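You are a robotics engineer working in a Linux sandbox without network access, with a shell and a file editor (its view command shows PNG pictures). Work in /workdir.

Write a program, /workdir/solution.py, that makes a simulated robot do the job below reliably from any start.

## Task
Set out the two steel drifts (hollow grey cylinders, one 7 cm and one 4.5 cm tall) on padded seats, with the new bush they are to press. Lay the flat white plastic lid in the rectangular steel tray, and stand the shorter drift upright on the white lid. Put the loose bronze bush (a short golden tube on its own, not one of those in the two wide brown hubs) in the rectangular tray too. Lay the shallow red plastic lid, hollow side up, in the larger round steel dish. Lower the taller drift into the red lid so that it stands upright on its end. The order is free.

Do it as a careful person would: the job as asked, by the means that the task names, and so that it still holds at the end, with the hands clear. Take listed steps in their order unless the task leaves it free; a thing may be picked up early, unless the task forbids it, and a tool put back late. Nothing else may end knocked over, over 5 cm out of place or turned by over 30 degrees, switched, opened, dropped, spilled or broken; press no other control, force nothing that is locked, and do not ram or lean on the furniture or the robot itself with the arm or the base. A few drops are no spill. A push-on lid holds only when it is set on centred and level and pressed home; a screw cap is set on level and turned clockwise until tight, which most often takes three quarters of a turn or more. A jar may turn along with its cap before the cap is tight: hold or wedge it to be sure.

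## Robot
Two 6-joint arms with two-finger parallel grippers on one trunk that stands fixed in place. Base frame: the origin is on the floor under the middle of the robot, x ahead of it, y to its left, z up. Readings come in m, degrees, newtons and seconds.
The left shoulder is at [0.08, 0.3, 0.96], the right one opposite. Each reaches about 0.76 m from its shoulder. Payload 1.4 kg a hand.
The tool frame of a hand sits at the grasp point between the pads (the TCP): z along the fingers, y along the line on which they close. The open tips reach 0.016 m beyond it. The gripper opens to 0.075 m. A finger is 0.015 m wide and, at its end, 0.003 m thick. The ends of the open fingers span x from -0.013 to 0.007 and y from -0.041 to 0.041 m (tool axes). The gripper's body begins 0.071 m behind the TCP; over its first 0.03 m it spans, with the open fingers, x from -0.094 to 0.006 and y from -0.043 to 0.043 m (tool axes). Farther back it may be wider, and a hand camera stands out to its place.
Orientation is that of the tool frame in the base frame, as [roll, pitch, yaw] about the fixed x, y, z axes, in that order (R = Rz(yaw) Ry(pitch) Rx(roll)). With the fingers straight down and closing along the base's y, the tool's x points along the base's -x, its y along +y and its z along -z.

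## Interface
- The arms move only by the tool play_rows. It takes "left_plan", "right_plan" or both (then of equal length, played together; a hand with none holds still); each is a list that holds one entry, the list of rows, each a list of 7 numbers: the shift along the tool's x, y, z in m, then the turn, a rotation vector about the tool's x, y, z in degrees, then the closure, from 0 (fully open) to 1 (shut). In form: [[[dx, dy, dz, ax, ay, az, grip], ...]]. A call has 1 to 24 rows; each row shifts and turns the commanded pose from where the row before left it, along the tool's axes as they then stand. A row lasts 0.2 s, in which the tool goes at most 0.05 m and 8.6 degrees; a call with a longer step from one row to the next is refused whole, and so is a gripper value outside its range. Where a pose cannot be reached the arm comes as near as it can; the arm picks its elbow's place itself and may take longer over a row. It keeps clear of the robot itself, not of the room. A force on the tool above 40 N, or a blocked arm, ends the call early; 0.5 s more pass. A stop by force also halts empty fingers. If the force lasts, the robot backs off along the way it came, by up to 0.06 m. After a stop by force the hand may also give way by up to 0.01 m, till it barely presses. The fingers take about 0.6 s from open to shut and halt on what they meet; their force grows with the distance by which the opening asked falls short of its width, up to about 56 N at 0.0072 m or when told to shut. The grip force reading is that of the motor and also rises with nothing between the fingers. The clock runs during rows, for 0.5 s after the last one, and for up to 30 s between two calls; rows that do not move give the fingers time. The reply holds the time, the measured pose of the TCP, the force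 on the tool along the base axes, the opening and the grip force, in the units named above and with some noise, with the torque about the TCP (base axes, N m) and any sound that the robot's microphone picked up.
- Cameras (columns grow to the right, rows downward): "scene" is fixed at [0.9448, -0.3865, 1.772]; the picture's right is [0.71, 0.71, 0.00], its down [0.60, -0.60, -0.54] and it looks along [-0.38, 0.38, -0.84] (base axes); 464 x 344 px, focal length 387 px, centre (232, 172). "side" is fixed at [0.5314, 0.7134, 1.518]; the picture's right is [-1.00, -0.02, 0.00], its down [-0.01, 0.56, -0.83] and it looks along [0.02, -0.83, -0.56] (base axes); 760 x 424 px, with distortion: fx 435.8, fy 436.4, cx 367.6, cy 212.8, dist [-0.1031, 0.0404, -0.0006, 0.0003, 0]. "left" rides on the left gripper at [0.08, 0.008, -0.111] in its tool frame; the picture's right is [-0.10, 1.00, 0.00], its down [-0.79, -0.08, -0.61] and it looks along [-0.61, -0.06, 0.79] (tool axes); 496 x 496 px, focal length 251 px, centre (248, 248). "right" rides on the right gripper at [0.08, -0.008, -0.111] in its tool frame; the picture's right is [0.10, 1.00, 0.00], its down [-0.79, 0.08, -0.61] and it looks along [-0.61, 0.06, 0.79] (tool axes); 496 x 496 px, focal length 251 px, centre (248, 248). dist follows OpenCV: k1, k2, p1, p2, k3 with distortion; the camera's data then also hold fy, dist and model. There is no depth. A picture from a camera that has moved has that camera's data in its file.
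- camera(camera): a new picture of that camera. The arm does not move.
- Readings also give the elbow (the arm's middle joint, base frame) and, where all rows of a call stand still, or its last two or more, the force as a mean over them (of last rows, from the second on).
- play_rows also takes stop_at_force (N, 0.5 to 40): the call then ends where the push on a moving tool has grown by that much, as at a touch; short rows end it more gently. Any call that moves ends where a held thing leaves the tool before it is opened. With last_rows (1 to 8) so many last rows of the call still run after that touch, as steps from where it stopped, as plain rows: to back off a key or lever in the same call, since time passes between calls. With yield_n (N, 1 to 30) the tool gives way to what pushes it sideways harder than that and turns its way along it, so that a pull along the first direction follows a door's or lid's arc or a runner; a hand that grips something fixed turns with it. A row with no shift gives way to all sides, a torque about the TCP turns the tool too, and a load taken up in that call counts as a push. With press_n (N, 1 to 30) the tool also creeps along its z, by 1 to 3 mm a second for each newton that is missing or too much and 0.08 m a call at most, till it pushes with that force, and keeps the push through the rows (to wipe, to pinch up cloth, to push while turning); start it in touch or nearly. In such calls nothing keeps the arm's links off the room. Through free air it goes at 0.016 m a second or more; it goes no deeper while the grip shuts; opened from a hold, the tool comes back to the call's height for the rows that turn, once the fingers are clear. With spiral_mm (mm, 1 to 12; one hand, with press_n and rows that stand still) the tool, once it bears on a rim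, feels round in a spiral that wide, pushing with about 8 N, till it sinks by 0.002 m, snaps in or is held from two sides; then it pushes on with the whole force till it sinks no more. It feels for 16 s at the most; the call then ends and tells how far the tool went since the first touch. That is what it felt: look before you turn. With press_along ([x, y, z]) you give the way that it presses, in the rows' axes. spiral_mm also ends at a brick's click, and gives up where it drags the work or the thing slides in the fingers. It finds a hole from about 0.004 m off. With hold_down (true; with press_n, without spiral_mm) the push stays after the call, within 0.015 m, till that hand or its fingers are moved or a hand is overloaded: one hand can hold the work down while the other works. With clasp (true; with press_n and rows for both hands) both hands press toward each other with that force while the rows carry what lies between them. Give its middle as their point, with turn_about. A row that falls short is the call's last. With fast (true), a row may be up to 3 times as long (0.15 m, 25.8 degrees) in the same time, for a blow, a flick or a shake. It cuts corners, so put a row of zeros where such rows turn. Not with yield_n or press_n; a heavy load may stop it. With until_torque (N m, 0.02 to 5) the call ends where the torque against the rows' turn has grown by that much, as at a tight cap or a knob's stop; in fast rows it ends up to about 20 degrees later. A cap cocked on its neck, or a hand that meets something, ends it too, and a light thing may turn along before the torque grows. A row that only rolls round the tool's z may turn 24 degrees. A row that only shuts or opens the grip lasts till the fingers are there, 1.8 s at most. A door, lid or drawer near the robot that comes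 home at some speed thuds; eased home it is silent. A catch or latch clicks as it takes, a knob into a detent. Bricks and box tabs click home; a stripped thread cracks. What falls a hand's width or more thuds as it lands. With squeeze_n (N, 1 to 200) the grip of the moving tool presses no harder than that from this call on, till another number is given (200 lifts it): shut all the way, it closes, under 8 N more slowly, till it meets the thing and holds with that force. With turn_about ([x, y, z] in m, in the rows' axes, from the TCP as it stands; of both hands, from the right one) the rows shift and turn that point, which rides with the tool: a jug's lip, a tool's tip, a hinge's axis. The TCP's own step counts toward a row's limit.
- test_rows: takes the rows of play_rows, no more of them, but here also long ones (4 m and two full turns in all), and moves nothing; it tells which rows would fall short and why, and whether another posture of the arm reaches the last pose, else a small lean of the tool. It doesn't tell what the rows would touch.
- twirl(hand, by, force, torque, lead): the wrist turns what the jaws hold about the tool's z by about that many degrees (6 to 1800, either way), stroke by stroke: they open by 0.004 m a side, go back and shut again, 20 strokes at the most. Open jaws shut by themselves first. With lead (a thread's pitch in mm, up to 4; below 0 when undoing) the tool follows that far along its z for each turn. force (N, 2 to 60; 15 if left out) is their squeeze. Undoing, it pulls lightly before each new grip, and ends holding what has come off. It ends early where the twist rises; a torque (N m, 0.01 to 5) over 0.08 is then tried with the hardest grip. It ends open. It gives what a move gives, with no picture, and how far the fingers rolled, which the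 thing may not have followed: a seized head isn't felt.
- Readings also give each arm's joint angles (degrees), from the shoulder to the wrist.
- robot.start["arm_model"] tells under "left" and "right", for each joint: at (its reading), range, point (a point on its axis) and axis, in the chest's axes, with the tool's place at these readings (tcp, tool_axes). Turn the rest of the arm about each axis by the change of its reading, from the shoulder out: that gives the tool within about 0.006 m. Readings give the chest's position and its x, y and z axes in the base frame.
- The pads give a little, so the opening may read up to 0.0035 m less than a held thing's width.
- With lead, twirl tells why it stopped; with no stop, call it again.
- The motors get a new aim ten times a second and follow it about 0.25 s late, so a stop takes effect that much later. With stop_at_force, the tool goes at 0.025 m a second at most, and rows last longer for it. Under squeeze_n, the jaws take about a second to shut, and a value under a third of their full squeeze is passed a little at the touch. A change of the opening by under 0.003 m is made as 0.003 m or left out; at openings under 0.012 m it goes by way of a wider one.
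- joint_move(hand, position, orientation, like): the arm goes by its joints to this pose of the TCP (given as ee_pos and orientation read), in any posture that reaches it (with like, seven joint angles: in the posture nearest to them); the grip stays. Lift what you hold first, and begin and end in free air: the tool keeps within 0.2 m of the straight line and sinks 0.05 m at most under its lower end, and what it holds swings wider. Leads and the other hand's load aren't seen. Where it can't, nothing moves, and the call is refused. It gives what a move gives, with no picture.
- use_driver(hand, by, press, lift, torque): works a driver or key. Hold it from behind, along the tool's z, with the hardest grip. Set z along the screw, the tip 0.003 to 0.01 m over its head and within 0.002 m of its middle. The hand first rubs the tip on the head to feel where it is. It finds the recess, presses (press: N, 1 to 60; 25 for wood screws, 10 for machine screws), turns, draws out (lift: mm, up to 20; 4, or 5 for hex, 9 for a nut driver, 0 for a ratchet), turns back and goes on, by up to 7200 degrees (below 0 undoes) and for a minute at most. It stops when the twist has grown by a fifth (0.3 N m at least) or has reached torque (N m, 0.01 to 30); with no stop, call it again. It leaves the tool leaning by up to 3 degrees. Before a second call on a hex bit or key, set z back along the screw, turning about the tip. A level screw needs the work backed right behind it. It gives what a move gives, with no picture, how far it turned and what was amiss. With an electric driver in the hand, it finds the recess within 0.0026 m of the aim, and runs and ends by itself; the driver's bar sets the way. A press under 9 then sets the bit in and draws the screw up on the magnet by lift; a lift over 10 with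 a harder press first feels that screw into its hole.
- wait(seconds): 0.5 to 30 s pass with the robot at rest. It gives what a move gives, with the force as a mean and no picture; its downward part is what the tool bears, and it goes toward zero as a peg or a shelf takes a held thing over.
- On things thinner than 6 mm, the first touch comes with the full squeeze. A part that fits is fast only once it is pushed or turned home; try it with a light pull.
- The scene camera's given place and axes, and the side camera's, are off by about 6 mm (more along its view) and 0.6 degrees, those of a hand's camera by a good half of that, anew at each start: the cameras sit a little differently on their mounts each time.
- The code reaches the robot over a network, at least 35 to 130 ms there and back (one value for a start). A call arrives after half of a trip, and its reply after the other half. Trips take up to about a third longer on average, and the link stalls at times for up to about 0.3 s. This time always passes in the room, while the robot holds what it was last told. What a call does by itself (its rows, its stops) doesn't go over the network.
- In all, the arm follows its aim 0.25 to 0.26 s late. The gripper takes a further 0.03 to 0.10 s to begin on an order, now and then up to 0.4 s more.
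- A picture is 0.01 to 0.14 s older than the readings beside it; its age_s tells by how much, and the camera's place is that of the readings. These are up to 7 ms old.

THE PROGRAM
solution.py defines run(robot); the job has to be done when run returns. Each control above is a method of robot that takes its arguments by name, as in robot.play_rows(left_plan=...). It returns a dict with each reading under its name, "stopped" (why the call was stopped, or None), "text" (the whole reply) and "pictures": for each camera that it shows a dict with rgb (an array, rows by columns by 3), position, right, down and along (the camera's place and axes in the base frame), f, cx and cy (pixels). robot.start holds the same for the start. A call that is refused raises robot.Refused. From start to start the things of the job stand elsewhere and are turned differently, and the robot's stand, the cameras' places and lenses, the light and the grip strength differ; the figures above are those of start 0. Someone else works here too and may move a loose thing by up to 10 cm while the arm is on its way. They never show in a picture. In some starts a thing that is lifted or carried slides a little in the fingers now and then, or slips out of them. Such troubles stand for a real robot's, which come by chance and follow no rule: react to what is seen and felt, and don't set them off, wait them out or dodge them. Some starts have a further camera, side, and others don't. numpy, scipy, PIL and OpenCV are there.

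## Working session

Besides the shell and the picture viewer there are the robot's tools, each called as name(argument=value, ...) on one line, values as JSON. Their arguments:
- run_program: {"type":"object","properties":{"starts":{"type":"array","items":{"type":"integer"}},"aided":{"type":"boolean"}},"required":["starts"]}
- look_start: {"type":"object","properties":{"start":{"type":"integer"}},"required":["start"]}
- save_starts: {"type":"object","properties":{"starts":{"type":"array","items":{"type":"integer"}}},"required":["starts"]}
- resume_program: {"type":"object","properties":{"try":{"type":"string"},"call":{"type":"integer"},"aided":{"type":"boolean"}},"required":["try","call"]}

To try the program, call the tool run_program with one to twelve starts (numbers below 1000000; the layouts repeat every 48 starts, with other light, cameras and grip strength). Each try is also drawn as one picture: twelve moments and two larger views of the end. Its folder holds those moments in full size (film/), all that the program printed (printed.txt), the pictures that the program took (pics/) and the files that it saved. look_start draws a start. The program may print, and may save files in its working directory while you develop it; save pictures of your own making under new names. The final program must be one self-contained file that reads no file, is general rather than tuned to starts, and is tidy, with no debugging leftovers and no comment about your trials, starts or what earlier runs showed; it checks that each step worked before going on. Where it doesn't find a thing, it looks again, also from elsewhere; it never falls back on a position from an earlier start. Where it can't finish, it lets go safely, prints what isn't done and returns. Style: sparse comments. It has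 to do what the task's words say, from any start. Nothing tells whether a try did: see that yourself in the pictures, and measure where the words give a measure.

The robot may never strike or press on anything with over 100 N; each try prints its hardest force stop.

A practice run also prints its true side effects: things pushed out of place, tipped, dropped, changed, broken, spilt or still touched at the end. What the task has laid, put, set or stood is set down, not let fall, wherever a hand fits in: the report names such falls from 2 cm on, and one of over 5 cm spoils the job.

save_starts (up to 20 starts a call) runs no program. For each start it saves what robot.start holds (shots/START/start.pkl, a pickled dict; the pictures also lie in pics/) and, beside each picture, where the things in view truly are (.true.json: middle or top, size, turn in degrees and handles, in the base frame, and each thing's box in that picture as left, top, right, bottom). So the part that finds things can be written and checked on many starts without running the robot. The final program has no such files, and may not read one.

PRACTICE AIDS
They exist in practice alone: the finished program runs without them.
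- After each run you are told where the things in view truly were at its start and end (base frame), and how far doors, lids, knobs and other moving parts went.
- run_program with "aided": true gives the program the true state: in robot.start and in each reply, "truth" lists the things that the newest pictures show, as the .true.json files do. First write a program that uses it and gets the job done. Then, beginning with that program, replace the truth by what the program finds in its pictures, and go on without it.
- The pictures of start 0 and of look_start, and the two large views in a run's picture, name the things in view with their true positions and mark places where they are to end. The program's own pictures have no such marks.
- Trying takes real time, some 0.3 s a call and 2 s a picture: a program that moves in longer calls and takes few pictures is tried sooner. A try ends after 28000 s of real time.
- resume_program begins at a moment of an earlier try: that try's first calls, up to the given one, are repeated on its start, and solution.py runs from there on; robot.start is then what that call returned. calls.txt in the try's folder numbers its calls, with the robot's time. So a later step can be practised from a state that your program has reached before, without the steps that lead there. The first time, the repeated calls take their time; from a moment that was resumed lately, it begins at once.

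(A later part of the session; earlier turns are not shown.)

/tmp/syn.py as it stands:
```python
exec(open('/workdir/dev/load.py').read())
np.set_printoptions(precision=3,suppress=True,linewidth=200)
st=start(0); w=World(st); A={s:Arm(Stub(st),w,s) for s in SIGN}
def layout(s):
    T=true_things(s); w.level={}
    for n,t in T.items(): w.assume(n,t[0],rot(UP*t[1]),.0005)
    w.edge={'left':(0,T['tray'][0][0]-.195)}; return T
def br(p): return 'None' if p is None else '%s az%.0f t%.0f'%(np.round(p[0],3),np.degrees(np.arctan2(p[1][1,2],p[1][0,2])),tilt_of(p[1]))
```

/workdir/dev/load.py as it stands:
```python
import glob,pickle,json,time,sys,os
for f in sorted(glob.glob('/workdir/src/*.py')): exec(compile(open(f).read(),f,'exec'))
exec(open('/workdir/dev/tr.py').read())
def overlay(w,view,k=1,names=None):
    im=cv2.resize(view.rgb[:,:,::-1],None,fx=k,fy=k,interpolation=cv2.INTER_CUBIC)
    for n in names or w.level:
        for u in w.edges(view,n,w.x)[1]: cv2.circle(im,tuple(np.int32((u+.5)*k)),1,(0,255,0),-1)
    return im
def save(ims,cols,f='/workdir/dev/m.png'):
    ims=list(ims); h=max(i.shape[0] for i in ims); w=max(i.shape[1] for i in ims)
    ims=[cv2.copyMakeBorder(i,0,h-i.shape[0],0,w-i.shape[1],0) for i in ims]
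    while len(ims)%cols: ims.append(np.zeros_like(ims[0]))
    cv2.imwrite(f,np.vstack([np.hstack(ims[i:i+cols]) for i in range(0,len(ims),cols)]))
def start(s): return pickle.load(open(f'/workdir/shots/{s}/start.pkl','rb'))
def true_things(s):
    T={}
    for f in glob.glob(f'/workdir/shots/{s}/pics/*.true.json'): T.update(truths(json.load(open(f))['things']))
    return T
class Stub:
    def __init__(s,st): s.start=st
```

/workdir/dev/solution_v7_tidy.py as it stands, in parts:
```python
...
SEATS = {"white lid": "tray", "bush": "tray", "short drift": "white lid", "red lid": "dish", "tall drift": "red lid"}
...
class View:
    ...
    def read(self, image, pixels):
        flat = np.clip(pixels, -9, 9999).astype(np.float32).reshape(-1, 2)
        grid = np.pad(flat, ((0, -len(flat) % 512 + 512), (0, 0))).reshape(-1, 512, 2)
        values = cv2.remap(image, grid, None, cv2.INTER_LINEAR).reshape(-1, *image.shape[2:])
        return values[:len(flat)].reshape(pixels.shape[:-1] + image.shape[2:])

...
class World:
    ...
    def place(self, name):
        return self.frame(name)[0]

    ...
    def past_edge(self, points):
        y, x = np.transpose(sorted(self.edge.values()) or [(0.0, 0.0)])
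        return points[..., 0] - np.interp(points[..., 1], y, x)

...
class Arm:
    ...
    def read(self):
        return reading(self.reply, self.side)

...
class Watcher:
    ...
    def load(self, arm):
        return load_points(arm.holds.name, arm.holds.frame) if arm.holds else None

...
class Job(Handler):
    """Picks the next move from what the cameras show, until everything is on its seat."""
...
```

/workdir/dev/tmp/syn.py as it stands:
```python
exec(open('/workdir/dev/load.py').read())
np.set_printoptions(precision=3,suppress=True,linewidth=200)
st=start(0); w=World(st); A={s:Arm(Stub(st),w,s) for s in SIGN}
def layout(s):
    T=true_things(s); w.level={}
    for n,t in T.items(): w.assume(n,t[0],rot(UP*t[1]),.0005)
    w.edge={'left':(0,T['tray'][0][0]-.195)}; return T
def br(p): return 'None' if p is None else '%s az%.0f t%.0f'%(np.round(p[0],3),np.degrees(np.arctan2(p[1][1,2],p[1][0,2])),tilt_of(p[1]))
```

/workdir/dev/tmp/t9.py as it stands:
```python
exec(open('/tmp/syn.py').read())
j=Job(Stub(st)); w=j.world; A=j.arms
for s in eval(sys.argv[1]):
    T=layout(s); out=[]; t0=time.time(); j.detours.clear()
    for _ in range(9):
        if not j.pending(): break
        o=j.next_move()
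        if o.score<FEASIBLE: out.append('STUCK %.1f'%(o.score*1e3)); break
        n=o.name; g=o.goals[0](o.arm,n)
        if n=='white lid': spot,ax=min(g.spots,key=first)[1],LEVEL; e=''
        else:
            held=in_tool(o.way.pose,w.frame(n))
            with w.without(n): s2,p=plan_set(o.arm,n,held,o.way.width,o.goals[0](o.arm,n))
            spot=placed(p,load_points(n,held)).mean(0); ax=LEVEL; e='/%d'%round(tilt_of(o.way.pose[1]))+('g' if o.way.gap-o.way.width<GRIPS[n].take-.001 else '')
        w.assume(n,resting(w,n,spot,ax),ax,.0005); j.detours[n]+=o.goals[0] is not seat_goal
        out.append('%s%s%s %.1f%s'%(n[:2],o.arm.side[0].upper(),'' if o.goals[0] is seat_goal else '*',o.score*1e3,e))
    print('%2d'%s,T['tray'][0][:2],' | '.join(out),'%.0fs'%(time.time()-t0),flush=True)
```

```bash
cd /workdir; cat src/h_find.py src/i_watch.py
```

```text
# Tilts of its axis at which a thing may come to rest after a fall.
RESTS = {"white lid": (8, 20, 40, 60), "red lid": (180, 20, 42, 64, 116, 138, 160), "bush": (90,),
         "short drift": (90, 180, 12, 60, 78, 102, 120), "tall drift": (90, 57, 68, 80, 100, 112)}

# Loose things that lie farther from the bench's edge than this are less likely to be the ones meant.
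WITHIN_REACH = 0.24


def stances(name, fallen):
    """The (azimuth, tilt) pairs in which a thing is looked for."""
    if name == "tray":
        return [(azimuth, 0) for azimuth in range(-80, 91, 10)]
    turns = {tilt: range(0, 180 if name == "bush" else 360, 12 if 45 < tilt < 135 else 30) for tilt in RESTS.get(name, ())}
    return [(0, 0)] + [(a, tilt) for tilt in turns if fallen for a in (turns[tilt] if tilt < 180 else [0])]


def resting(world, name, spots, axes):
    """The origins of a thing whose middle is over these spots and whose lowest part rests on something."""
    points = body_points(name) @ axes.T
    low = points[points[:, 2] < points[:, 2].min() + 0.001]
    origins = spots - axes[:, 2] * SHAPES[name][1] / 2
    origins[..., 2] = world.surface(origins + low.mean(0), name) - low[:, 2].min()
    return origins


def vacant(world, name, origins, axes):
    """Where a thing would not run through another, and has something to lean on if it needs that."""
    radius, height, _ = SHAPES[name]
    heights, middles = (body_points(name) @ axes[2]), middle(name, (origins, axes))
    girth, leans = radius if abs(axes[2, 2]) > 0.999 else min(radius, height / 2), 0.05 < abs(axes[2, 2]) < 0.999
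    free, propped = world.past_edge(middles) > -0.005, not leans
    for other in filter(world.upright, world.level):
        frame = world.frame(other)
        apart = beyond_rim(other, (middles - frame[0]) @ frame[1])
        low, high = (origins[:, 2] + h - frame[0][2] for h in (heights.min(), heights.max()))
        level = (low < SHAPES[other][1] - 0.001) & (high > 0.001)
        if not leans and name not in CARRIERS[other]:
            free &= ~level | ((abs(apart) if other in CARRIERS[name] else apart) > girth - 0.005)
        propped |= level & (apart < max(radius, height / 2) + 0.005)
    return free & propped


def untouched(world, view, points, name):
    """Which points a fixed camera shows just as they were before anything was moved."""
    if view.name in SIGN or view.name not in world.backdrop:
        return np.zeros(len(points), bool)
    change = view.smooth - world.backdrop[view.name].smooth
    change = cv2.blur(np.float32(abs(change - np.median(change)).max(2) > 0.05), (7, 7))
    pixels = view.project(points)
    return view.shows(pixels) & world.in_sight(view, points, name) & (view.read(change, pixels) < 0.3)


def unexplained(world, view):
    """The view without the edges that the known things account for."""
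    view = copy(view)
    view.hidden = view.hidden.copy()
    for name in world.level:
        points, tangents, _, _ = world.exposed(view, name, *world.frame(name))
        dashes = view.project(points[:, None] + [[-0.005], [0.005]] * tangents[:, None])
        cv2.polylines(view.hidden, list(np.clip(dashes.round(), -3000, 3000).astype(np.int32)), False, 255, 2)
    return view


def odds_map(view, name, origins, axes, step):
    """Rough log odds for a thing at each of many places, lenient where it may be partly hidden."""
    odds, middles = np.zeros(len(origins)), middle(name, (origins, axes))
    weights, streaks = looks(name, axes) * [1, 1, 1, 1, 1, 1, 0.5], streaked(name, axes)
    ahead = (middles - view.pose[0]) @ view.pose[1][:, 2] > 0.05
    todo = np.flatnonzero(ahead & (abs(view.project(middles) - view.size / 2) < 0.55 * view.size).all(1))
    eyes = (view.pose[0] - origins) @ axes
    todo = todo[np.argsort(unit(eyes[todo])[:, 2])]
    for part in np.array_split(todo, 1 + len(todo) // 400) if len(todo) else ():
        facing = rot(np.arctan2(eyes[part, 1], eyes[part, 0])[:, None] * UP * (name != "tray"))
        points, tangents, outer = contour(name, np.median(np.einsum("ki,kij->kj", eyes[part], facing), 0), streaks)
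        few, turned = np.linspace(0, len(points) - 1, 36).astype(int), axes @ facing
        points, tangents = placed((origins[part], turned), points[few]), tangents[few] @ turned.swapaxes(1, 2)
        odds[part] = traits(view, middles[part], points, tangents, outer[few], 0 if streaks else step) @ weights / len(few)
    return odds


def weigh(world, views, name, spot, stance, span):
    """Log odds for a thing near a spot, and the likeliest such spot."""
    axes = tipped(*stance)
    origin = resting(world, name, spot, axes)
    odds, shifts = zip(*(world.evidence(view, name, origin, axes, span) for view in views))
    return sum(odds), spot + np.average(shifts, 0, np.maximum(odds, 0.01))


def refine(world, views, name, spot, stance):
    """Climb from a rough find to the (log odds, spot, stance) that fits best."""
    best = *weigh(world, views, name, spot, stance, 0.008), stance
    for turn, lean in [(8, 0), (0, 6), (4, 0), (0, 3)] if stance[1] % 180 and best[0] > -3 else ():
        for sign in (1, -1) if turn or stance[1] != 90 else ():
            other = best[2][0] + sign * turn, best[2][1] + sign * lean
            best = max(best, (*weigh(world, views, name, best[1], other, 0.004), other), key=first)
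    return (*weigh(world, views, name, best[1], best[2], 0.004), best[2]) if name in world.lost_at else best


def search(world, views, name):
    """The likeliest (log odds, origin, axes) of a thing anywhere on the bench."""
    step = 0.005 if CARRIERS[name] else 0.008
    grid = np.mgrid[0.34:0.85:step, -0.56:0.56:step, 0:1][..., 0]
    spots, views = grid.reshape(3, -1).T, [unexplained(world, view) for view in views]
    lowest, (radius, height, _) = resting(world, name, spots, LEVEL), SHAPES[name]
    core = lowest + min(radius, height / 2) * UP
    still = np.any([untouched(world, view, core, name) for view in views], 0)
    away = np.linalg.norm((spots - world.lost_at.get(name, spots))[:, :2], axis=1)
    doubt = np.clip(60 * (away - 0.11), 0, 14) + 5 * still * (away > 0.04)
    if world.edge and CARRIERS[name] and name not in world.lost_at:
        doubt += np.clip(100 * (world.past_edge(spots) - WITHIN_REACH), 0, 14)
    probes = 0.7 * radius * heading(np.arange(0, 360, 90)) + np.array([[0.2], [0.7], [0.2], [0.7]]) * height * UP
    sight = np.mean([[world.in_sight(view, lowest + probe, name) for view in views] for probe in probes], 0)
    peaks = {}
    for stance in stances(name, name in world.lost_at):
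        axes = tipped(*stance)
        free = ~still & (away < (0.35 if stance[1] == 90 else 0.2)) if stance[1] else away >= 0
        origins = resting(world, name, spots[free], axes)
        keep = vacant(world, name, origins, axes)
        free[free] = keep
        odds = np.zeros((len(views), len(spots)))
        odds[:, free] = [odds_map(view, name, origins[keep], axes, step) for view in views]
        total = maximum_filter((odds * sight).reshape(-1, *grid.shape[1:]), (1, 3, 3)).sum(0)
        total = np.where(free, cv2.blur(total, (3, 3)).ravel() - doubt, -99).reshape(total.shape)
        tops = np.flatnonzero((total == maximum_filter(total, 7)).ravel() & free)
        peaks.setdefault(stance[1], []).extend((total.flat[k], k, stance) for k in tops)
    finds = [(-99.0, spots[0], (0, 0))]
    for tilt, found in peaks.items():
        for _, k, stance in sorted(found, reverse=True)[:8 if tilt in (0, 90) else 4]:
            odds, spot, stance = refine(world, views, name, spots[k], stance)
            if odds > 0 and away[k] > 0.04 and world.backdrop:
                odds -= max(0, weigh(world, world.backdrop.values(), name, spot, stance, 0.004)[0])
            finds.append((odds - doubt[k] - (tilt > 0) - 2 * (tilt % 90 > 0) - 3 * (tilt > 110), spot, stance))
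    world.finds = sorted(finds, key=first, reverse=True)
    odds, spot, stance = max(finds, key=first)
    return odds, resting(world, name, spot, tipped(*stance)), tipped(*stance)


def groove_depth(world, view, name):
    """How much darker a line runs round a drift near its supposed foot than near its top."""
    (origin, axes), (radius, length, _) = world.frame(name), SHAPES[name]
    eye = (view.pose[0] - origin) @ axes
    around = radius * heading(np.degrees(np.arctan2(eye[1], eye[0])) + np.linspace(-50, 50, 11))
    heights = length * np.array([[0.28], [0.72]]) + np.linspace(-0.005, 0.005, 21)
    points = origin + (around[:, None, None] + heights[..., None] * UP) @ axes.T
    pixels = view.project(points)
    seen = view.shows(pixels) & world.in_sight(view, points.reshape(-1, 3), name).reshape(pixels.shape[:-1])
    light = view.read(view.log, pixels[seen.all((1, 2))]).mean(-1)
    if len(light) < 5:
        return 0.0
    dips = maximum_filter(np.minimum(light[..., :-6], light[..., 6:]) - light[..., 3:-3], (1, 1, 3))
    return np.subtract(*np.median(dips, 0).max(-1))


def introduce(world, name, frame):
    """Enter a thing that was found, and lift onto it whatever stands there."""
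    world.assume(name, *frame, 0.008)
    for other in [other for other in world.level if name in CARRIERS[other]]:
        frame = world.frame(other)
        world.level[other] = resting(world, other, middle(other, frame), frame[1])[2]


def take_stock(world, views, names):
    """Bring the named things up to date from a set of pictures."""
    x, cov, last_seen, finds = world.x, world.cov.copy(), dict(world.last_seen), {}
    former, fallen = {name: world.frame(name) for name in world.level}, set(world.lost_at)
    for needed in (1.0, 4.0, 1.0, None):
        world.x, world.cov, world.last_seen = x.copy(), cov.copy(), dict(last_seen)
        for name in [name for name in finds if name in world.level]:
            introduce(world, name, finds[name])
        odds = Counter()
        for view in views:
            odds.update(world.update(view))
        burdened = [world.seat(name) for name in world.level if odds[name] > DOUBT]
        for name in list(world.level):
            rolls = name in former and name not in finds and not world.upright(name) and not world.seat(name)
            if odds[name] < (DOUBT_BURDENED if name in burdened else DOUBT_ROLLING if rolls else DOUBT):
                world.forget(name)
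        missing = [name for name in names if name not in world.level]
        usable = [view for view in views if view.aligned]
        if not missing or needed is None:
            break
        if len(usable) == len(world.fixed):
            missing = [name for name in missing if not CARRIERS[name]] or missing
        # What a fallen thing may only be hiding gets a second look at its old place.
        hidden = [name for name in missing if name in former and fallen]
        for name in [name for name in missing if name not in hidden]:
            found, *frame = search(world, usable, name)
            if found > needed:
                finds[name] = frame
                introduce(world, name, frame)
        for name in hidden:
            finds[name] = former.pop(name)
            introduce(world, name, finds[name])
    for name in [name for name in world.level if "drift" in name]:
        if sum(groove_depth(world, view, name) for view in usable) < -0.3:
            origin, axes = world.frame(name)
            world.assume(name, origin + SHAPES[name][1] * axes[:, 2], axes * [-1, 1, -1], 0.003)
    world.lost_at = {name: place for name, place in world.lost_at.items() if name in missing}
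    world.backdrop = world.backdrop or {view.name: view for view in usable}
# Where a hand looks from: ahead of its start, out from the middle, and its azimuth inward.
VANTAGES = [(0.08, 0.19, 8), (0.14, 0.12, 12), (0.04, 0.3, -4), (0.1, 0.06, 0)]


def peering(arm, place):
    """The steepest pose over a place that the arm reaches with ease, if there is one."""
    poses = [(np.r_[place[:2], BENCH + 0.14], attitude(bearing(arm.side, place), tilt)) for tilt in range(25, 65, 5)]
    return next((pose for pose in poses if reach(arm, pose) > 0.012), None)


class Setback(Exception):
    """A step did not work; the things must be looked for again."""


class Watcher:
    """Moves the hands through free air and keeps the estimate of the world up to date."""

    def __init__(self, robot):
        self.robot, self.world = robot, World(robot.start)
        self.arms = {side: Arm(robot, self.world, side) for side in SIGN}
        self.home = {side: (arm.pose()[0] + [-0.03, 0, 0.18], attitude(0, 40)) for side, arm in self.arms.items()}
        self.doubts, self.dropped, self.margin = Counter(), set(), 0.016

    def note(self, *a):
        pass

    def at_large(self):
        return [name for name in SHAPES if all(not arm.holds or arm.holds.name != name for arm in self.arms.values())]

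    def missing(self):
        return [name for name in self.at_large() if name not in self.world.level]

    def load(self, arm):
        return load_points(arm.holds.name, arm.holds.frame) if arm.holds else None

    def holding(self, arm):
        return arm.holds and 0.8 * arm.holds.width - 0.001 < arm.gap < arm.holds.width + 0.001

    def check_hold(self, arm):
        if arm.holds and not self.holding(arm):
            raise Setback(f"the {arm.holds.name} is not between the fingers")

    def go(self, arm, *poses, **options):
        if not arm.move(*poses, **options):
            raise Setback(f"the {arm.side} hand was stopped ({arm.reply['stopped'] or 'it did not follow'})")
        self.check_hold(arm)

    def cross(self, arm, target):
        """Bring the hand over a pose, nowhere higher than the things on the way require."""
        start, load = arm.pose(), self.load(arm)
        step = 0.015 if arm.holds else 0.025
        p, R = swung(arm.side, start, target, step)
        lowest = (R[:, 2] @ np.vstack(hand_points(MAX_GAP) + ((load,) if arm.holds else ())).T).min(1)
        height, free = np.maximum(p[:, 2], BENCH + 0.12 - lowest), True
        for level in BENCH + np.arange(0.11, 0.075 if self.missing() else 0.015, -0.005):
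            trial = np.maximum(p[:, 2], level - lowest)
            free = free & (room(self.world, raised(arm, (p, R), trial), arm.gap, load) > self.margin)
            height[free] = trial[free]
        apart = np.linalg.norm(p[:, None, :2] - p[:, :2], axis=-1)
        height = (height - np.maximum(apart - step, 0)).max(1)
        self.go(arm, *zip(*raised(arm, (p, R), height)), step=0.031)

    def picture(self, camera):
        """A new view, with the robot and what it holds masked out."""
        view = View(camera, self.robot.camera(camera=camera)["pictures"][camera])
        if camera in SIGN:
            arm = self.arms[camera]
            self.world.mask_hand(view, arm.gap)
            if arm.holds:
                hide(view, self.load(arm), 6)
            return view
        self.world.aim(view, self.world.x)
        ball = 0.04 * np.vstack([np.eye(3), -np.eye(3)])
        for arm in self.arms.values():
            joints = posture(arm.side, *arm.pose())[2][:5]
            joints = np.vstack([joints, placed(arm.pose(), np.array([[-OFFSET, 0, -0.1]]))])
            for part in [np.vstack([a + ball, b + ball]) for a, b in zip(joints, joints[1:])]:
                hide(view, part)
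            for part in gripper_parts(arm.gap):
                hide(view, placed(arm.pose(), part))
        return view

    def watch(self, arm):
        return self.world.update(self.picture(arm.side))

    def confirm(self, arm, *names):
        """Look again, and give up the step if one of these things has gone from its place."""
        for name in names:
            self.world.loosen(name, 0.002)
        odds = self.watch(arm)
        for name in names:
            if odds.get(name, 0) < DOUBT - max(0, self.doubts[name] - 1):
                self.doubts[name] += 1
                raise Setback(f"the {name} is not where it was")

    def rise(self):
        for side, arm in self.arms.items():
            self.go(arm, (self.home[side][0] - 0.09 * UP, attitude(0, 10)), self.home[side])

    def survey(self, vantage):
        """Look at the whole bench with every camera."""
        ahead, out, inward = vantage
        views = []
        for side in sorted(SIGN, key=lambda side: -np.linalg.norm(self.arms[side].pose()[0] - self.home[side][0])):
            arm = self.arms[side]
            place = np.array([self.home[side][0][0] + 0.03 + ahead, out * SIGN[side], BENCH + 0.17])
            self.cross(arm, (place, attitude(-inward * SIGN[side], 35)))
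            views.append(self.picture(side))
            for place in self.world.lost_at.values():
                pose = peering(arm, place - (0.11 - ahead / 2) * heading(bearing(side, place)))
                if pose and SIGN[side] * place[1] > -0.2:
                    self.cross(arm, pose)
                    views.append(self.picture(side))
            self.cross(arm, self.home[side])
            self.world.loosen(side, 0.004)
        views = [self.picture(camera) for camera in self.world.fixed] + views
        for name in self.world.level:
            self.world.loosen(name, 0.002)
        take_stock(self.world, views, self.at_large())
        self.dropped -= {name for name in self.world.level if not self.world.seat(name)}
```

```bash
cd /workdir; cat src/k_job.py
```

```text
Option = namedtuple("Option", "score arm name way goals")
NO_OPTION = Option(-1.0, None, None, None, ())
EASY, TIGHT, FEASIBLE = 0.003, -0.0015, -0.004
LYING = turning_goal, lying_goal
# How far a container may be drawn, and by how much that must ease the next move.
SLIDES = (0.03, 0.002), (0.07, 0.004)


def best_of(options):
    best = NO_OPTION
    for option in options:
        best = max(best, option, key=first)
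        if best.score > EASY:
            break
    return best


class Job(Handler):
    """Picks the next move from what the cameras show, until everything is on its seat."""

    def __init__(self, robot):
        super().__init__(robot)
        self.tries, self.detours, self.slides, self.stations = Counter(), Counter(), Counter(), {}

    def pending(self):
        return [name for name in SEATS if not self.seated(name)]

    def seated(self, name):
        if name not in self.world.level or name in self.dropped or not (name == "bush" or self.world.upright(name)):
            return False
        return name in CONTAINERS or self.world.seat(name) == SEATS[name] and self.seated(SEATS[name])

    def movable(self):
        burdened = [self.world.seat(name) for name in self.world.level]
        return [name for name in self.pending() if name in self.world.level and name not in burdened and self.tries[name] < 12]

    def goals(self, name):
        """Where a thing may be put, the most useful place first."""
        ready = self.seated(SEATS[name]) and name not in self.dropped
        return (seat_goal,) * ready + (aside_goal,) + LYING * ("drift" in name)

    def nearest_first(self, *names):
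        return sorted(self.arms.values(), key=lambda arm: -SIGN[arm.side] * sum(self.world.place(name)[1] for name in names))

    def carries(self, name, goal):
        """Each hand's best way to bring a thing to a goal."""
        goals = self.goals(name)
        for arm in self.nearest_first(name, SEATS[name] if goal is seat_goal else name):
            score, way = (plan_white_lid(arm), None) if name == "white lid" else plan_carry(arm, name, goal(arm, name))
            yield Option(score, arm, name, way, goals[goals.index(goal):])

    def extractions(self, names):
        """Moves that get a thing out of a tight place, to wherever the hold then allows."""
        for name in [name for name in names if "lid" not in name and self.detours[name] < 6]:
            idle = self.world.upright(name) and not self.world.seat(name)
            if idle and seat_goal not in self.goals(name):
                continue
            ways = [(score, way, arm) for arm in self.arms.values() for score, way in plan_extract(arm, name) if score > FEASIBLE]
            for score, way, arm in sorted(ways, key=first, reverse=True):
                loose = in_tool(way.pose, self.world.frame(name))
                held = squared(name, loose, way.width)
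                turns = name != "bush" and held[1][:, 2] @ loose[1][:, 2] < 0.995
                goals = (seat_goal,) if idle else LYING if turns else self.goals(name)
                with self.world.supposing(gone=name):
                    there = {goal: plan_set(arm, name, held, way.width, goal(arm, name))[0] for goal in goals}
                goals = [goal for goal in goals if there[goal] >= min(0, max(there.values()))]
                yield Option(min(score, there[goals[0]]), arm, name, way, goals)
                if there[goals[0]] > score:
                    break

    def options(self, names):
        """Moves that bring a thing to its seat, or a fallen one nearer to standing."""
        for name in names:
            upright, goals = self.world.upright(name), self.goals(name)
            if seat_goal in goals and (name != "white lid" or upright and not self.world.seat(name)):
                yield from self.carries(name, seat_goal)
            if (not upright or name in self.dropped) and name != "white lid" and self.detours[name] < 6:
                for goal, price in ((aside_goal, 0.004 * (seat_goal in goals)), (turning_goal, 0.007)):
                    if goal in goals and (goal is aside_goal or not upright):
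                        yield from (option._replace(score=min(option.score, max(FEASIBLE / 2, option.score - price)))
                                    for option in self.carries(name, goal))

    def clearings(self, names, score):
        """Moves that set a standing thing aside, where that makes way for a better option."""
        for name in self.movable():
            if name != "white lid" and self.world.upright(name) and self.detours[name] < 2:
                option = best_of(self.carries(name, aside_goal))
                if option.score > score:
                    spot = aside_goal(option.arm, name).spots[0][1]
                    with self.world.supposing(gone=name):
                        self.world.assume(name, spot, LEVEL, 0.001)
                        after = best_of(self.options(names)).score
                    yield option._replace(score=min(option.score, after - 0.003))

    def sliding(self, name, place):
        shift = place - self.world.place(name)
        return best_of(Option(plan_slide(arm, name, shift)[0], arm, name, shift, ()) for arm in self.nearest_first(name))

    def slide_aims(self, names):
        """The (thing, place, price) triples worth sliding to: the red lid into the open, or a container nearer."""
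        if "red lid" in names and self.world.upright("red lid"):
            yield from (("red lid", roomiest(self.world, "red lid", length), 0.001) for length in (0.015, 0.025, 0.04))
        for (length, price), name in product(SLIDES, filter(self.world.upright, CONTAINERS)):
            station = self.stations.get(name, self.world.place(name))
            for azimuth in (bearing(self.nearest_first(name)[0].side, station), 0):
                yield name, station - length * heading(azimuth), price

    def slidings(self, names, score):
        """Moves that slide a thing, where that makes way for a better option."""
        for name, place, price in self.slide_aims(names):
            if self.slides[name] < 3 and np.linalg.norm(place - self.world.place(name)) > 0.01:
                option = self.sliding(name, place)
                if option.score > max(score, FEASIBLE if name in SEATS else 0):
                    with self.world.supposing():
                        self.world.slide(name, option.way)
                        after = best_of(chain(self.options(names), self.extractions(names))).score
                    yield option._replace(score=min(option.score, after - 0.001, max(FEASIBLE, after - price)))

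    def displaced(self):
        return [name for name, station in self.stations.items()
                if name in self.world.level and np.linalg.norm(self.world.place(name) - station) > 0.04]

    def push_back(self):
        """Return a container that was drawn far to its station; false if there is none or no way to."""
        for name in self.displaced():
            station, place = self.stations[name], self.world.place(name)
            option = best_of(self.sliding(name, station + short * unit(place - station)) for short in (0.01, 0.025))
            if option.score > FEASIBLE and self.tries[name] < 4:
                self.tries[name] += 1
                self.slide(option.arm, name, option.way)
                return True
        return False

    def best_move(self, names):
        best = best_of(self.options(names))
        if best.score < TIGHT:
            best = best_of([best, *self.clearings(names, best.score)])
        if best.score < 0:
            best = best_of([best, *self.extractions(names)])
        return best if best.score > 0 else best_of(chain([best], self.slidings(names, best.score)))

    def next_move(self):
        """What fell into a container is first taken out, even from its seat, if a hand can get at it."""
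        for name in [name for name in self.movable() if name in self.dropped]:
            best = self.best_move([name])
            if best.score >= FEASIBLE:
                return best
            self.dropped.discard(name)
        return self.best_move(self.movable())

    def deliver(self, arm):
        name, _, _, goals = arm.holds
        arm.holds = arm.holds._replace(goals=[goal for goal in goals if goal in self.goals(name)])
        if name == "white lid":
            self.lay(arm)
        else:
            self.set_down(arm)

    def step(self):
        """Bring one thing nearer to its seat; false if there is no way to."""
        for arm in self.arms.values():
            if arm.holds:
                self.deliver(arm)
                return True
        score, arm, name, way, goals = self.next_move()
        self.note("OPTION", name, arm and arm.side, goals and goals[0].__name__, score, *(way[:3] if isinstance(way, Way) else [way]))
        if score < FEASIBLE:
            return False
        if not goals:
            self.slides[name] += 1
            if name in CONTAINERS:
                self.stations.setdefault(name, self.world.place(name))
            self.slide(arm, name, way)
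            return True
        self.tries[name] += 1
        if name != "white lid":
            self.take(arm, name, way, goals)
        else:
            if self.world.past_edge(self.world.place(name)) > LID_READY:
                self.draw_to_edge(arm)
            if self.world.past_edge(self.world.place(name)) > LID_READY:
                raise Setback("the white lid does not overhang enough")
            self.pinch(arm, goals)
        self.detours[name] += goals[0] is not seat_goal
        self.deliver(arm)
        return True

    def recover(self):
        """Let go of what is not properly held and draw the hands away from the bench."""
        world = self.world
        for arm in self.arms.values():
            if arm.holds:
                arm.set_gap(0)
                self.margin = min(0.028, self.margin + 0.006)
            if arm.holds and not self.holding(arm):
                name, place, arm.holds = arm.holds.name, arm.pose()[0], None
                arm.set_gap(min(MAX_GAP, arm.gap + 0.02), squeeze_n=200)
                self.dropped.add(name)
                world.lost_at[name] = place
                for other in world.level:
                    if np.linalg.norm((world.place(other) - place)[:2]) < 0.15:
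                        world.loosen(other, 0.008)
            pose = arm.pose()
            if pose[0][2] < BENCH + 0.1:
                clear = above(arm, pose, 0.03) if arm.holds else run_up(pose)
                arm.move(clear, overhead(arm, clear, self.load(arm)), step=0.01)

    def attempt(self, action):
        try:
            return action()
        except (Setback, self.robot.Refused, LookupError, TypeError, ValueError) as setback:
            print(f"Setback: {setback}.")
            self.note("SETBACK", setback)
            self.recover()
            return True

    def advance(self, looks):
        """Look, then make one move; false if none was made."""
        self.survey(VANTAGES[looks % len(VANTAGES)])
        unsure = not self.world.edge or self.missing() and not looks
        if self.pending() and not unsure and self.step():
            return True
        return not self.pending() and self.push_back()

    def retire(self):
        for arm in self.arms.values():
            if arm.holds:
                arm.holds = arm.holds._replace(goals=(aside_goal,))
                self.deliver(arm)
            self.cross(arm, self.home[arm.side])
        while self.push_back():
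            self.survey(VANTAGES[0])

    def work(self):
        self.attempt(self.rise)
        looks = 0
        for _ in range(50):
            looks = 0 if self.attempt(lambda: self.advance(looks)) else looks + 1
            if looks and not self.pending():
                return
            if looks > len(VANTAGES):
                break
        self.attempt(self.retire)


def run(robot):
    job = Job(robot)
    job.work()
    for name in job.pending():
        print(f"Not done: the {name} is not on its seat, the {SEATS[name]}.")
    for name in job.displaced():
        print(f"Not done: the {name} is not back in its place.")
```

```bash
cd /workdir; cat /tmp/x3.py | head -50; ls shots | wc -l; ls shots/0 shots/0/pics; python3 - <<'E'
import json,glob
f=sorted(glob.glob('shots/0/pics/*.true.json'))[0]
d=json.load(open(f)); print(str(d)[:1500])
E
```

```text
exec(open('/workdir/dev/load.py').read())
import re
np.set_printoptions(precision=3,suppress=True,linewidth=200)
for d in sorted(glob.glob('runs/0[2-4]*')):
    if not os.path.exists(d+'/out.txt'): continue
    txt=open(d+'/out.txt').read()
    if 'left the tool' not in txt: continue
    try: st,LOG,M=pickle.load(open(d+'/log.pkl','rb'))
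    except Exception as e: continue
    nm=g=None
    for l in txt.splitlines():
        m=re.match(r'#\d+ OPTION (white lid|red lid|bush|short drift|tall drift) \w+ (\S+)',l)
        if m: nm,goal=m[1],m[2]
        m=re.match(r'\s*grasp #(\d+)',l)
        if m: g=int(m[1])
        m=re.match(r'\s*STOP (\d+) stopped in row (\d+).*left the tool',l)
        if m and nm and g:
            n=int(m[1])
            try:
                b=[e for e in LOG if e[0]<g][-1][2]['known']; a=[e for e in LOG if e[0]>n+6][0][2]['known']
                tcp=[x for x in M if x[0]==n][0][5][0]; t0=[x for x in M if x[0]==g][0][5][0]
            except Exception as e: continue
            edge=b['tray'][3][0]-.2
            print(d[5:],nm[:5],goal[:4],'+%d row %s'%(n-g,m[2]),'edge %.0f'%(1e3*(b[nm][3][0]-edge)),'T%s'%b[nm][2],'hand',np.round((tcp-t0)*1e3),'thing',np.round((a[nm][3]-b[nm][3])*1e3),'T%s'%a[nm][2])
60
shots/0:
pics
start.pkl

shots/0/pics:
000_left.json
000_left.png
000_left.true.json
000_right.json
000_right.png
000_right.true.json
000_scene.json
000_scene.png
000_scene.true.json
000_side.json
000_side.png
000_side.true.json
{'time_s': 0.0, 'things': [{'name': 'tub lid', 'centre': [0.582, -0.313, 0.902], 'size': [0.089, 0.089, 0.005], 'yaw': -95.0, 'tilt': 0, 'foot_top_z': [0.9, 0.905]}, {'name': 'steel parts tray', 'top': [0.73, -0.18, 0.902], 'size': [0.16, 0.12], 'yaw': -90.0}, {'name': 'bush drift', 'centre': [0.591, -0.034, 0.922], 'size': [0.036, 0.036, 0.045], 'yaw': 74.0, 'tilt': 0, 'foot_top_z': [0.9, 0.945]}, {'name': 'spare bronze bush', 'centre': [0.59, -0.18, 0.91], 'size': [0.028, 0.028, 0.02], 'yaw': -90.0, 'tilt': 0, 'foot_top_z': [0.9, 0.92]}, {'name': 'red lid', 'centre': [0.687, 0.234, 0.906], 'size': [0.068, 0.068, 0.012], 'yaw': 77.0, 'tilt': 0, 'foot_top_z':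 [0.9, 0.912]}, {'name': 'dish', 'top': [0.73, 0.04, 0.914], 'size': [0.094, 0.094], 'yaw': -90.0}, {'name': 'bush drift', 'centre': [0.558, 0.115, 0.935], 'size': [0.032, 0.032, 0.07], 'yaw': 132.0, 'tilt': 0, 'foot_top_z': [0.9, 0.97], 'box': [0, 401, 80, 496]}, {'name': 'red lid', 'top': [0.687, 0.234, 0.904], 'size': [0.044, 0.044], 'yaw': 77.0}, {'name': 'steel parts tray', 'centre': [0.73, -0.18, 0.928], 'size': [0.19, 0.15, 0.056], 'yaw': -90.0, 'tilt': 0, 'foot_top_z': [0.9, 0.956]}, {'name': 'hex key', 'centre': [0.704, -0.534, 0.902], 'size': [0.034, 0.02, 0.004], 'yaw': -175.0, 'tilt': 0, 'foot_top_z': [0.9, 0.904]}, {'name': 'steel parts dish', 'centre': [0.73, 0.04, 0.921], 'size': [0.15, 0.146, 0.042], 'yaw': -90.0, 'tilt': 0, 'foot_top_z': [0.9, 0.942], 'box': [36, 464, 117, 496]}]}
```

```bash
cd /workdir; cat /tmp/t9.py; cat /tmp/par.sh; ls; ls dev
```

```text
exec(open('/tmp/syn.py').read())
j=Job(Stub(st)); w=j.world; A=j.arms
for s in eval(sys.argv[2])[int(sys.argv[1])::2]:
    T=layout(s); out=[]; t0=time.time(); j.detours.clear(); j.stations={}; j.slides.clear()
    for _ in range(9):
        if not j.pending(): break
        o=j.next_move()
        if o.score<FEASIBLE: out.append('STUCK %.1f'%(o.score*1e3)); break
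        if not o.goals:
            j.slides[o.name]+=1; o.name in CONTAINERS and j.stations.setdefault(o.name,w.place(o.name)); w.slide(o.name,o.way); out.append('SLIDE %s%s %s %.1f'%(o.name,o.arm.side[0],o.way[:2],o.score*1e3)); continue
        n=o.name; g=o.goals[0](o.arm,n)
        if n=='white lid': spot,ax=min(g.spots,key=first)[1],LEVEL; e=''
        else:
            held=in_tool(o.way.pose,w.frame(n))
            with w.supposing(gone=n): s2,p=plan_set(o.arm,n,held,o.way.width,o.goals[0](o.arm,n))
            spot=placed(p,load_points(n,held)).mean(0); ax=LEVEL; e='/%d'%round(tilt_of(o.way.pose[1]))+('g' if o.way.gap-o.way.width<GRIPS[n].take-.001 else '')
        w.assume(n,resting(w,n,spot,ax),ax,.0005); j.detours[n]+=o.goals[0] is not seat_goal
        out.append('%s%s%s %.1f%s'%(n[:2],o.arm.side[0].upper(),'' if o.goals[0] is seat_goal else '*',o.score*1e3,e))
    print('%2d'%s,T['tray'][0][:2],' | '.join(out),'%.0fs'%(time.time()-t0),flush=True)
#!/bin/bash
export OMP_NUM_THREADS=1; cd /workdir; f=$1; shift
python3 $f 0 "$@" > /tmp/o0.txt 2>&1 & python3 $f 1 "$@" > /tmp/o1.txt 2>&1; wait; cat /tmp/o0.txt /tmp/o1.txt | sort
dev
pics
runs
shots
solution.py
src
start0
crop.py
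dims.py
e1.py
e10.py
e11.py
e12.py
e13.py
e2.py
e3.py
e4.py
e5.py
e6.py
e7.py
e8.py
e9.py
fing.py
fing2.py
fric.py
geo.py
kin.py
load.py
m.png
mk.sh
mont.py
pm.py
posefit.py
replay.py
solution_v4_tidy.py
solution_v7_tidy.py
src_v1
src_v2
src_v3
src_v4
src_v5
src_v6
src_v7
summ.py
t.py
tidy.sh
tmp
tr.py
xl.py
xlib.py
```

```bash
cd /workdir; python3 - <<'E'
import json,glob,numpy as np
D={'short':[], 'tall':[], 'bush':[], 'red':[]}
for s in range(48):
    th={}
    for f in glob.glob(f'shots/{s}/pics/*.true.json'):
        for t in json.load(open(f))['things']:
            if 'centre' in t:
                k={(0.036,0.045):'short',(0.032,0.07):'tall',(0.028,0.02):'bush',(0.068,0.012):'red',(0.19,0.056):'tray'}.get((t['size'][0],t['size'][2]))
                if k and (k!='bush' or 'spare' in t['name']): th[k]=t['centre']
    for k in D:
        if k in th: D[k].append(round(1e3*(th[k][0]-th['tray'][0]+.2)))
for k in D: print(k,sorted(D[k]))
E
python3 /tmp/x3.py 2>&1 | cut -c1-170
```

```text
020_start14 red l 0.00 +1 row 5 edge 65 T0 hand [-8. -2. 18.] thing [-6.  3.  0.] T0
020_start15 short 0.00 +3 row 3 edge 76 T0 hand [-0.  0. 27.] thing [-1.  2.  0.] T0
020_start17 red l 0.00 +4 row 13 edge 73 T0 hand [  61. -118.   68.] thing [ 41. -86.  23.] T66
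021_start25 short 0.00 +5 row 8 edge 84 T0 hand [ 57. -23. 110.] thing [ 43. -13.   0.] T0
021_start25 short -0.0 +4 row 14 edge 115 T0 hand [-19. -13. 104.] thing [-38. -62.  -4.] T90
021_start26 tall  0.01 +5 row 5 edge 24 T0 hand [ 52. -29.  82.] thing [ 14. -37. -19.] T90
021_start27 red l 0.00 +1 row 4 edge 85 T0 hand [-11.   0.   9.] thing [-4. -5.  0.] T0
021_start27 red l 0.00 +4 row 7 edge 81 T0 hand [ 51. -85.  68.] thing [ 43. -37.   0.] T0
021_start31 short 0.00 +5 row 3 edge 76 T0 hand [  9.   3. 106.] thing [-31. -41.  -4.] T90
025_start35 tall  seat +7 row 1 edge 70 T0 hand [124.  15.  66.] thing [166.  26.  10.] T69
026_start10 short seat +5 row 4 edge 83 T0 hand [13.  2. 94.] thing [-4.  3.  0.] T0
027_start103 tall  seat +6 row 4 edge 152 T54 hand [49. 33. 55.] thing [51. 24. -8.] T81
027_start104 short turn +18 row 6 edge 130 T90 hand [-274. -194.  141.] thing [-354. -164. -899.] T0
027_start106 tall  asid +1 row 1 edge 170 T66 hand [ 4. -0.  6.] thing [ 27.  -4. -14.] T90
029_start207 tall  seat +5 row 6 edge 33 T0 hand [68. 21. 78.] thing [ 40. -23. -19.] T90
029_start208 red l seat +4 row 9 edge 41 T0 hand [ 64. -78.  50.] thing [ 51. -62.   0.] T0
030_start218 short seat +3 row 3 edge 42 T0 hand [ 4.  3. 27.] thing [3. 1. 0.] T0
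030_start224 short seat +3 row 4 edge 62 T0 hand [ 1.  2. 26.] thing [-4. -1.  0.] T0
030_start227 red l seat +4 row 12 edge 52 T0 hand [  81. -131.   64.] thing [  47. -100.    0.] T0
033_start106 tall  asid +7 row 18 edge 177 T90 hand [-26. -21.  83.] thing [ 57. -28.  -1.] T90
033_start106 tall  seat +6 row 6 edge 74 T0 hand [74.  6. 80.] thing [ 63.  55. -19.] T90
033_start106 tall  turn +4 row 5 edge 64 T90 hand [ 1.  2. 31.] thing [-6.  1.  1.] T90
033_start107 short seat +5 row 8 edge 37 T0 hand [ 93. -21. 104.] thing [ 65. -71.  -4.] T90
033_start107 short seat +1 row 6 edge 89 T90 hand [ 0.  2. 20.] thing [79.  0.  0.] T90
035_start302 short seat +3 row 3 edge 64 T0 hand [ 4.  1. 36.] thing [-4. -2.  0.] T0
035_start307 short seat +6 row 5 edge 64 T0 hand [ 42. -18. 111.] thing [ 31. -56.  -4.] T90
035_start309 red l seat +4 row 4 edge 49 T0 hand [ 24. -29.  31.] thing [-4.  2.  0.] T0
035_start313 tall  seat +3 row 4 edge 68 T0 hand [ 3. -0. 35.] thing [-10.   3.   0.] T0
036_start319 bush seat +4 row 10 edge 60 T0 hand [ 88. -27.  84.] thing [95. 32.  4.] T0
036_start319 short seat +5 row 5 edge 76 T0 hand [ 39.  -2. 111.] thing [-1. 66. -4.] T90
036_start320 bush seat +4 row 4 edge 60 T0 hand [ 38. -13.  81.] thing [  7. -18.   0.] T0
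036_start321 short seat +3 row 4 edge 80 T0 hand [ 4. -3. 33.] thing [-3.  0.  0.] T0
037_start316 bush seat +4 row 5 edge 61 T0 hand [ 40. -10.  81.] thing [55. 58.  4.] T90
038_start319 short seat +6 row 6 edge 76 T0 hand [ 57.  -7. 108.] thing [31. 55. -4.] T90
038_start319 tall  seat +6 row 6 edge 67 T0 hand [ 43.  20. 119.] thing [ 72. -27. -20.] T90
038_start319 short turn +4 row 13 edge 118 T90 hand [-23.  -9.  77.] thing [-22. -89.   4.] T0
040_start324 bush seat +1 row 6 edge 45 T0 hand [-4. -1. 18.] thing [-3. -1.  0.] T0
040_start327 tall  seat +6 row 5 edge 46 T0 hand [ 32. -13.  95.] thing [ 38.  48. -19.] T90
040_start327 tall  seat +3 row 3 edge 47 T90 hand [ 0. -5. 32.] thing [-1.  2.  0.] T90
043_start342 short seat +3 row 4 edge 67 T0 hand [ 6.  1. 37.] thing [-9. -2.  0.] T0
043_start343 tall  seat +2 row 5 edge 25 T0 hand [ 4. -3. 31.] thing [-9.  5.  0.] T0
043_start343 tall  seat +2 row 4 edge 16 T0 hand [ 8. -6. 36.] thing [ 253. 1300. -919.] T90
043_start344 tall  seat +5 row 13 edge 22 T0 hand [141.  60.  80.] thing [140.  77.  -6.] T90
043_start344 tall  seat +5 row 6 edge 49 T90 hand [ 19. -18.  47.] thing [ 39. -14.   0.] T90
043_start349 tall  seat +6 row 5 edge 120 T0 hand [ 30. -39.  97.] thing [ 53.  31. -19.] T90
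043_start350 red l seat +4 row 4 edge 65 T0 hand [ 16. -36.  25.] thing [-21. -11.   0.] T0Traceback (most recent call last):
  File "<stdin>", line 8, in <module>
KeyError: 'size'
```

```bash
cd /workdir; python3 - <<'E'
import json,glob,numpy as np
D={'short':[], 'tall':[], 'bush':[], 'red':[]}
for s in range(48):
    th={}
    for f in glob.glob(f'shots/{s}/pics/*.true.json'):
        for t in json.load(open(f))['things']:
            if 'centre' in t and 'size' in t:
                k={(0.036,0.045):'short',(0.032,0.07):'tall',(0.028,0.02):'bush',(0.068,0.012):'red',(0.19,0.056):'tray'}.get((t['size'][0],t['size'][2]))
                if k and (k!='bush' or 'spare' in t['name']): th[k]=t['centre']
    for k in D:
        if k in th: D[k].append(round(1e3*(th[k][0]-th['tray'][0]+.2)))
for k in D: print(k,sorted(D[k]))
E
```

```text
Traceback (most recent call last):
  File "<stdin>", line 11, in <module>
KeyError: 'tray'
```

```bash
cd /workdir; cat /tmp/syn.py; python3 - <<'E'
import sys
exec(open('/tmp/syn.py').read())
j=Job(Stub(st)); w=j.world; A=j.arms
D={k:[] for k in SEATS}
for s in range(48):
    T=layout(s)
    for k in D: D[k].append(round(1e3*w.past_edge(w.place(k))))
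for k in D: print(k,sorted(D[k]))
E
```

```text
exec(open('/workdir/dev/load.py').read())
np.set_printoptions(precision=3,suppress=True,linewidth=200)
st=start(0); w=World(st); A={s:Arm(Stub(st),w,s) for s in SIGN}
def layout(s):
    T=true_things(s); w.level={}
    for n,t in T.items(): w.assume(n,t[0],rot(UP*t[1]),.0005)
    w.edge={'left':(0,T['tray'][0][0]-.195)}; return T
def br(p): return 'None' if p is None else '%s az%.0f t%.0f'%(np.round(p[0],3),np.degrees(np.arctan2(p[1][1,2],p[1][0,2])),tilt_of(p[1]))
white lid [33, 35, 39, 39, 41, 41, 41, 42, 42, 42, 43, 43, 43, 44, 45, 45, 45, 45, 46, 46, 46, 46, 47, 47, 47, 47, 48, 48, 48, 48, 48, 49, 49, 49, 49, 50, 50, 51, 52, 52, 53, 53, 53, 53, 57, 65, 65, 68]
bush [55, 55, 55, 55, 55, 55, 55, 55, 55, 55, 55, 55, 55, 55, 55, 55, 55, 55, 55, 55, 55, 55, 55, 55, 55, 55, 55, 55, 55, 55, 55, 55, 55, 55, 55, 55, 55, 55, 55, 55, 55, 55, 55, 55, 55, 55, 55, 55]
short drift [15, 21, 22, 23, 23, 24, 28, 29, 29, 31, 31, 31, 32, 37, 39, 40, 41, 42, 44, 47, 47, 50, 52, 54, 56, 57, 57, 58, 59, 59, 59, 61, 62, 63, 65, 70, 70, 71, 71, 75, 77, 79, 79, 79, 79, 79, 80, 87]
red lid [32, 34, 36, 42, 44, 44, 47, 47, 49, 56, 57, 57, 59, 60, 61, 65, 65, 68, 69, 71, 73, 74, 75, 90, 105, 105, 105, 118, 122, 123, 129, 129, 131, 146, 152, 156, 158, 158, 165, 166, 175, 175, 175, 177, 184, 197, 197, 199]
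tall drift [15, 16, 17, 20, 20, 22, 23, 25, 28, 29, 29, 30, 32, 35, 38, 38, 39, 39, 40, 41, 42, 42, 44, 44, 44, 48, 49, 50, 50, 51, 53, 57, 59, 62, 63, 65, 66, 68, 76, 77, 79, 81, 84, 85, 86, 86, 114, 147]
```

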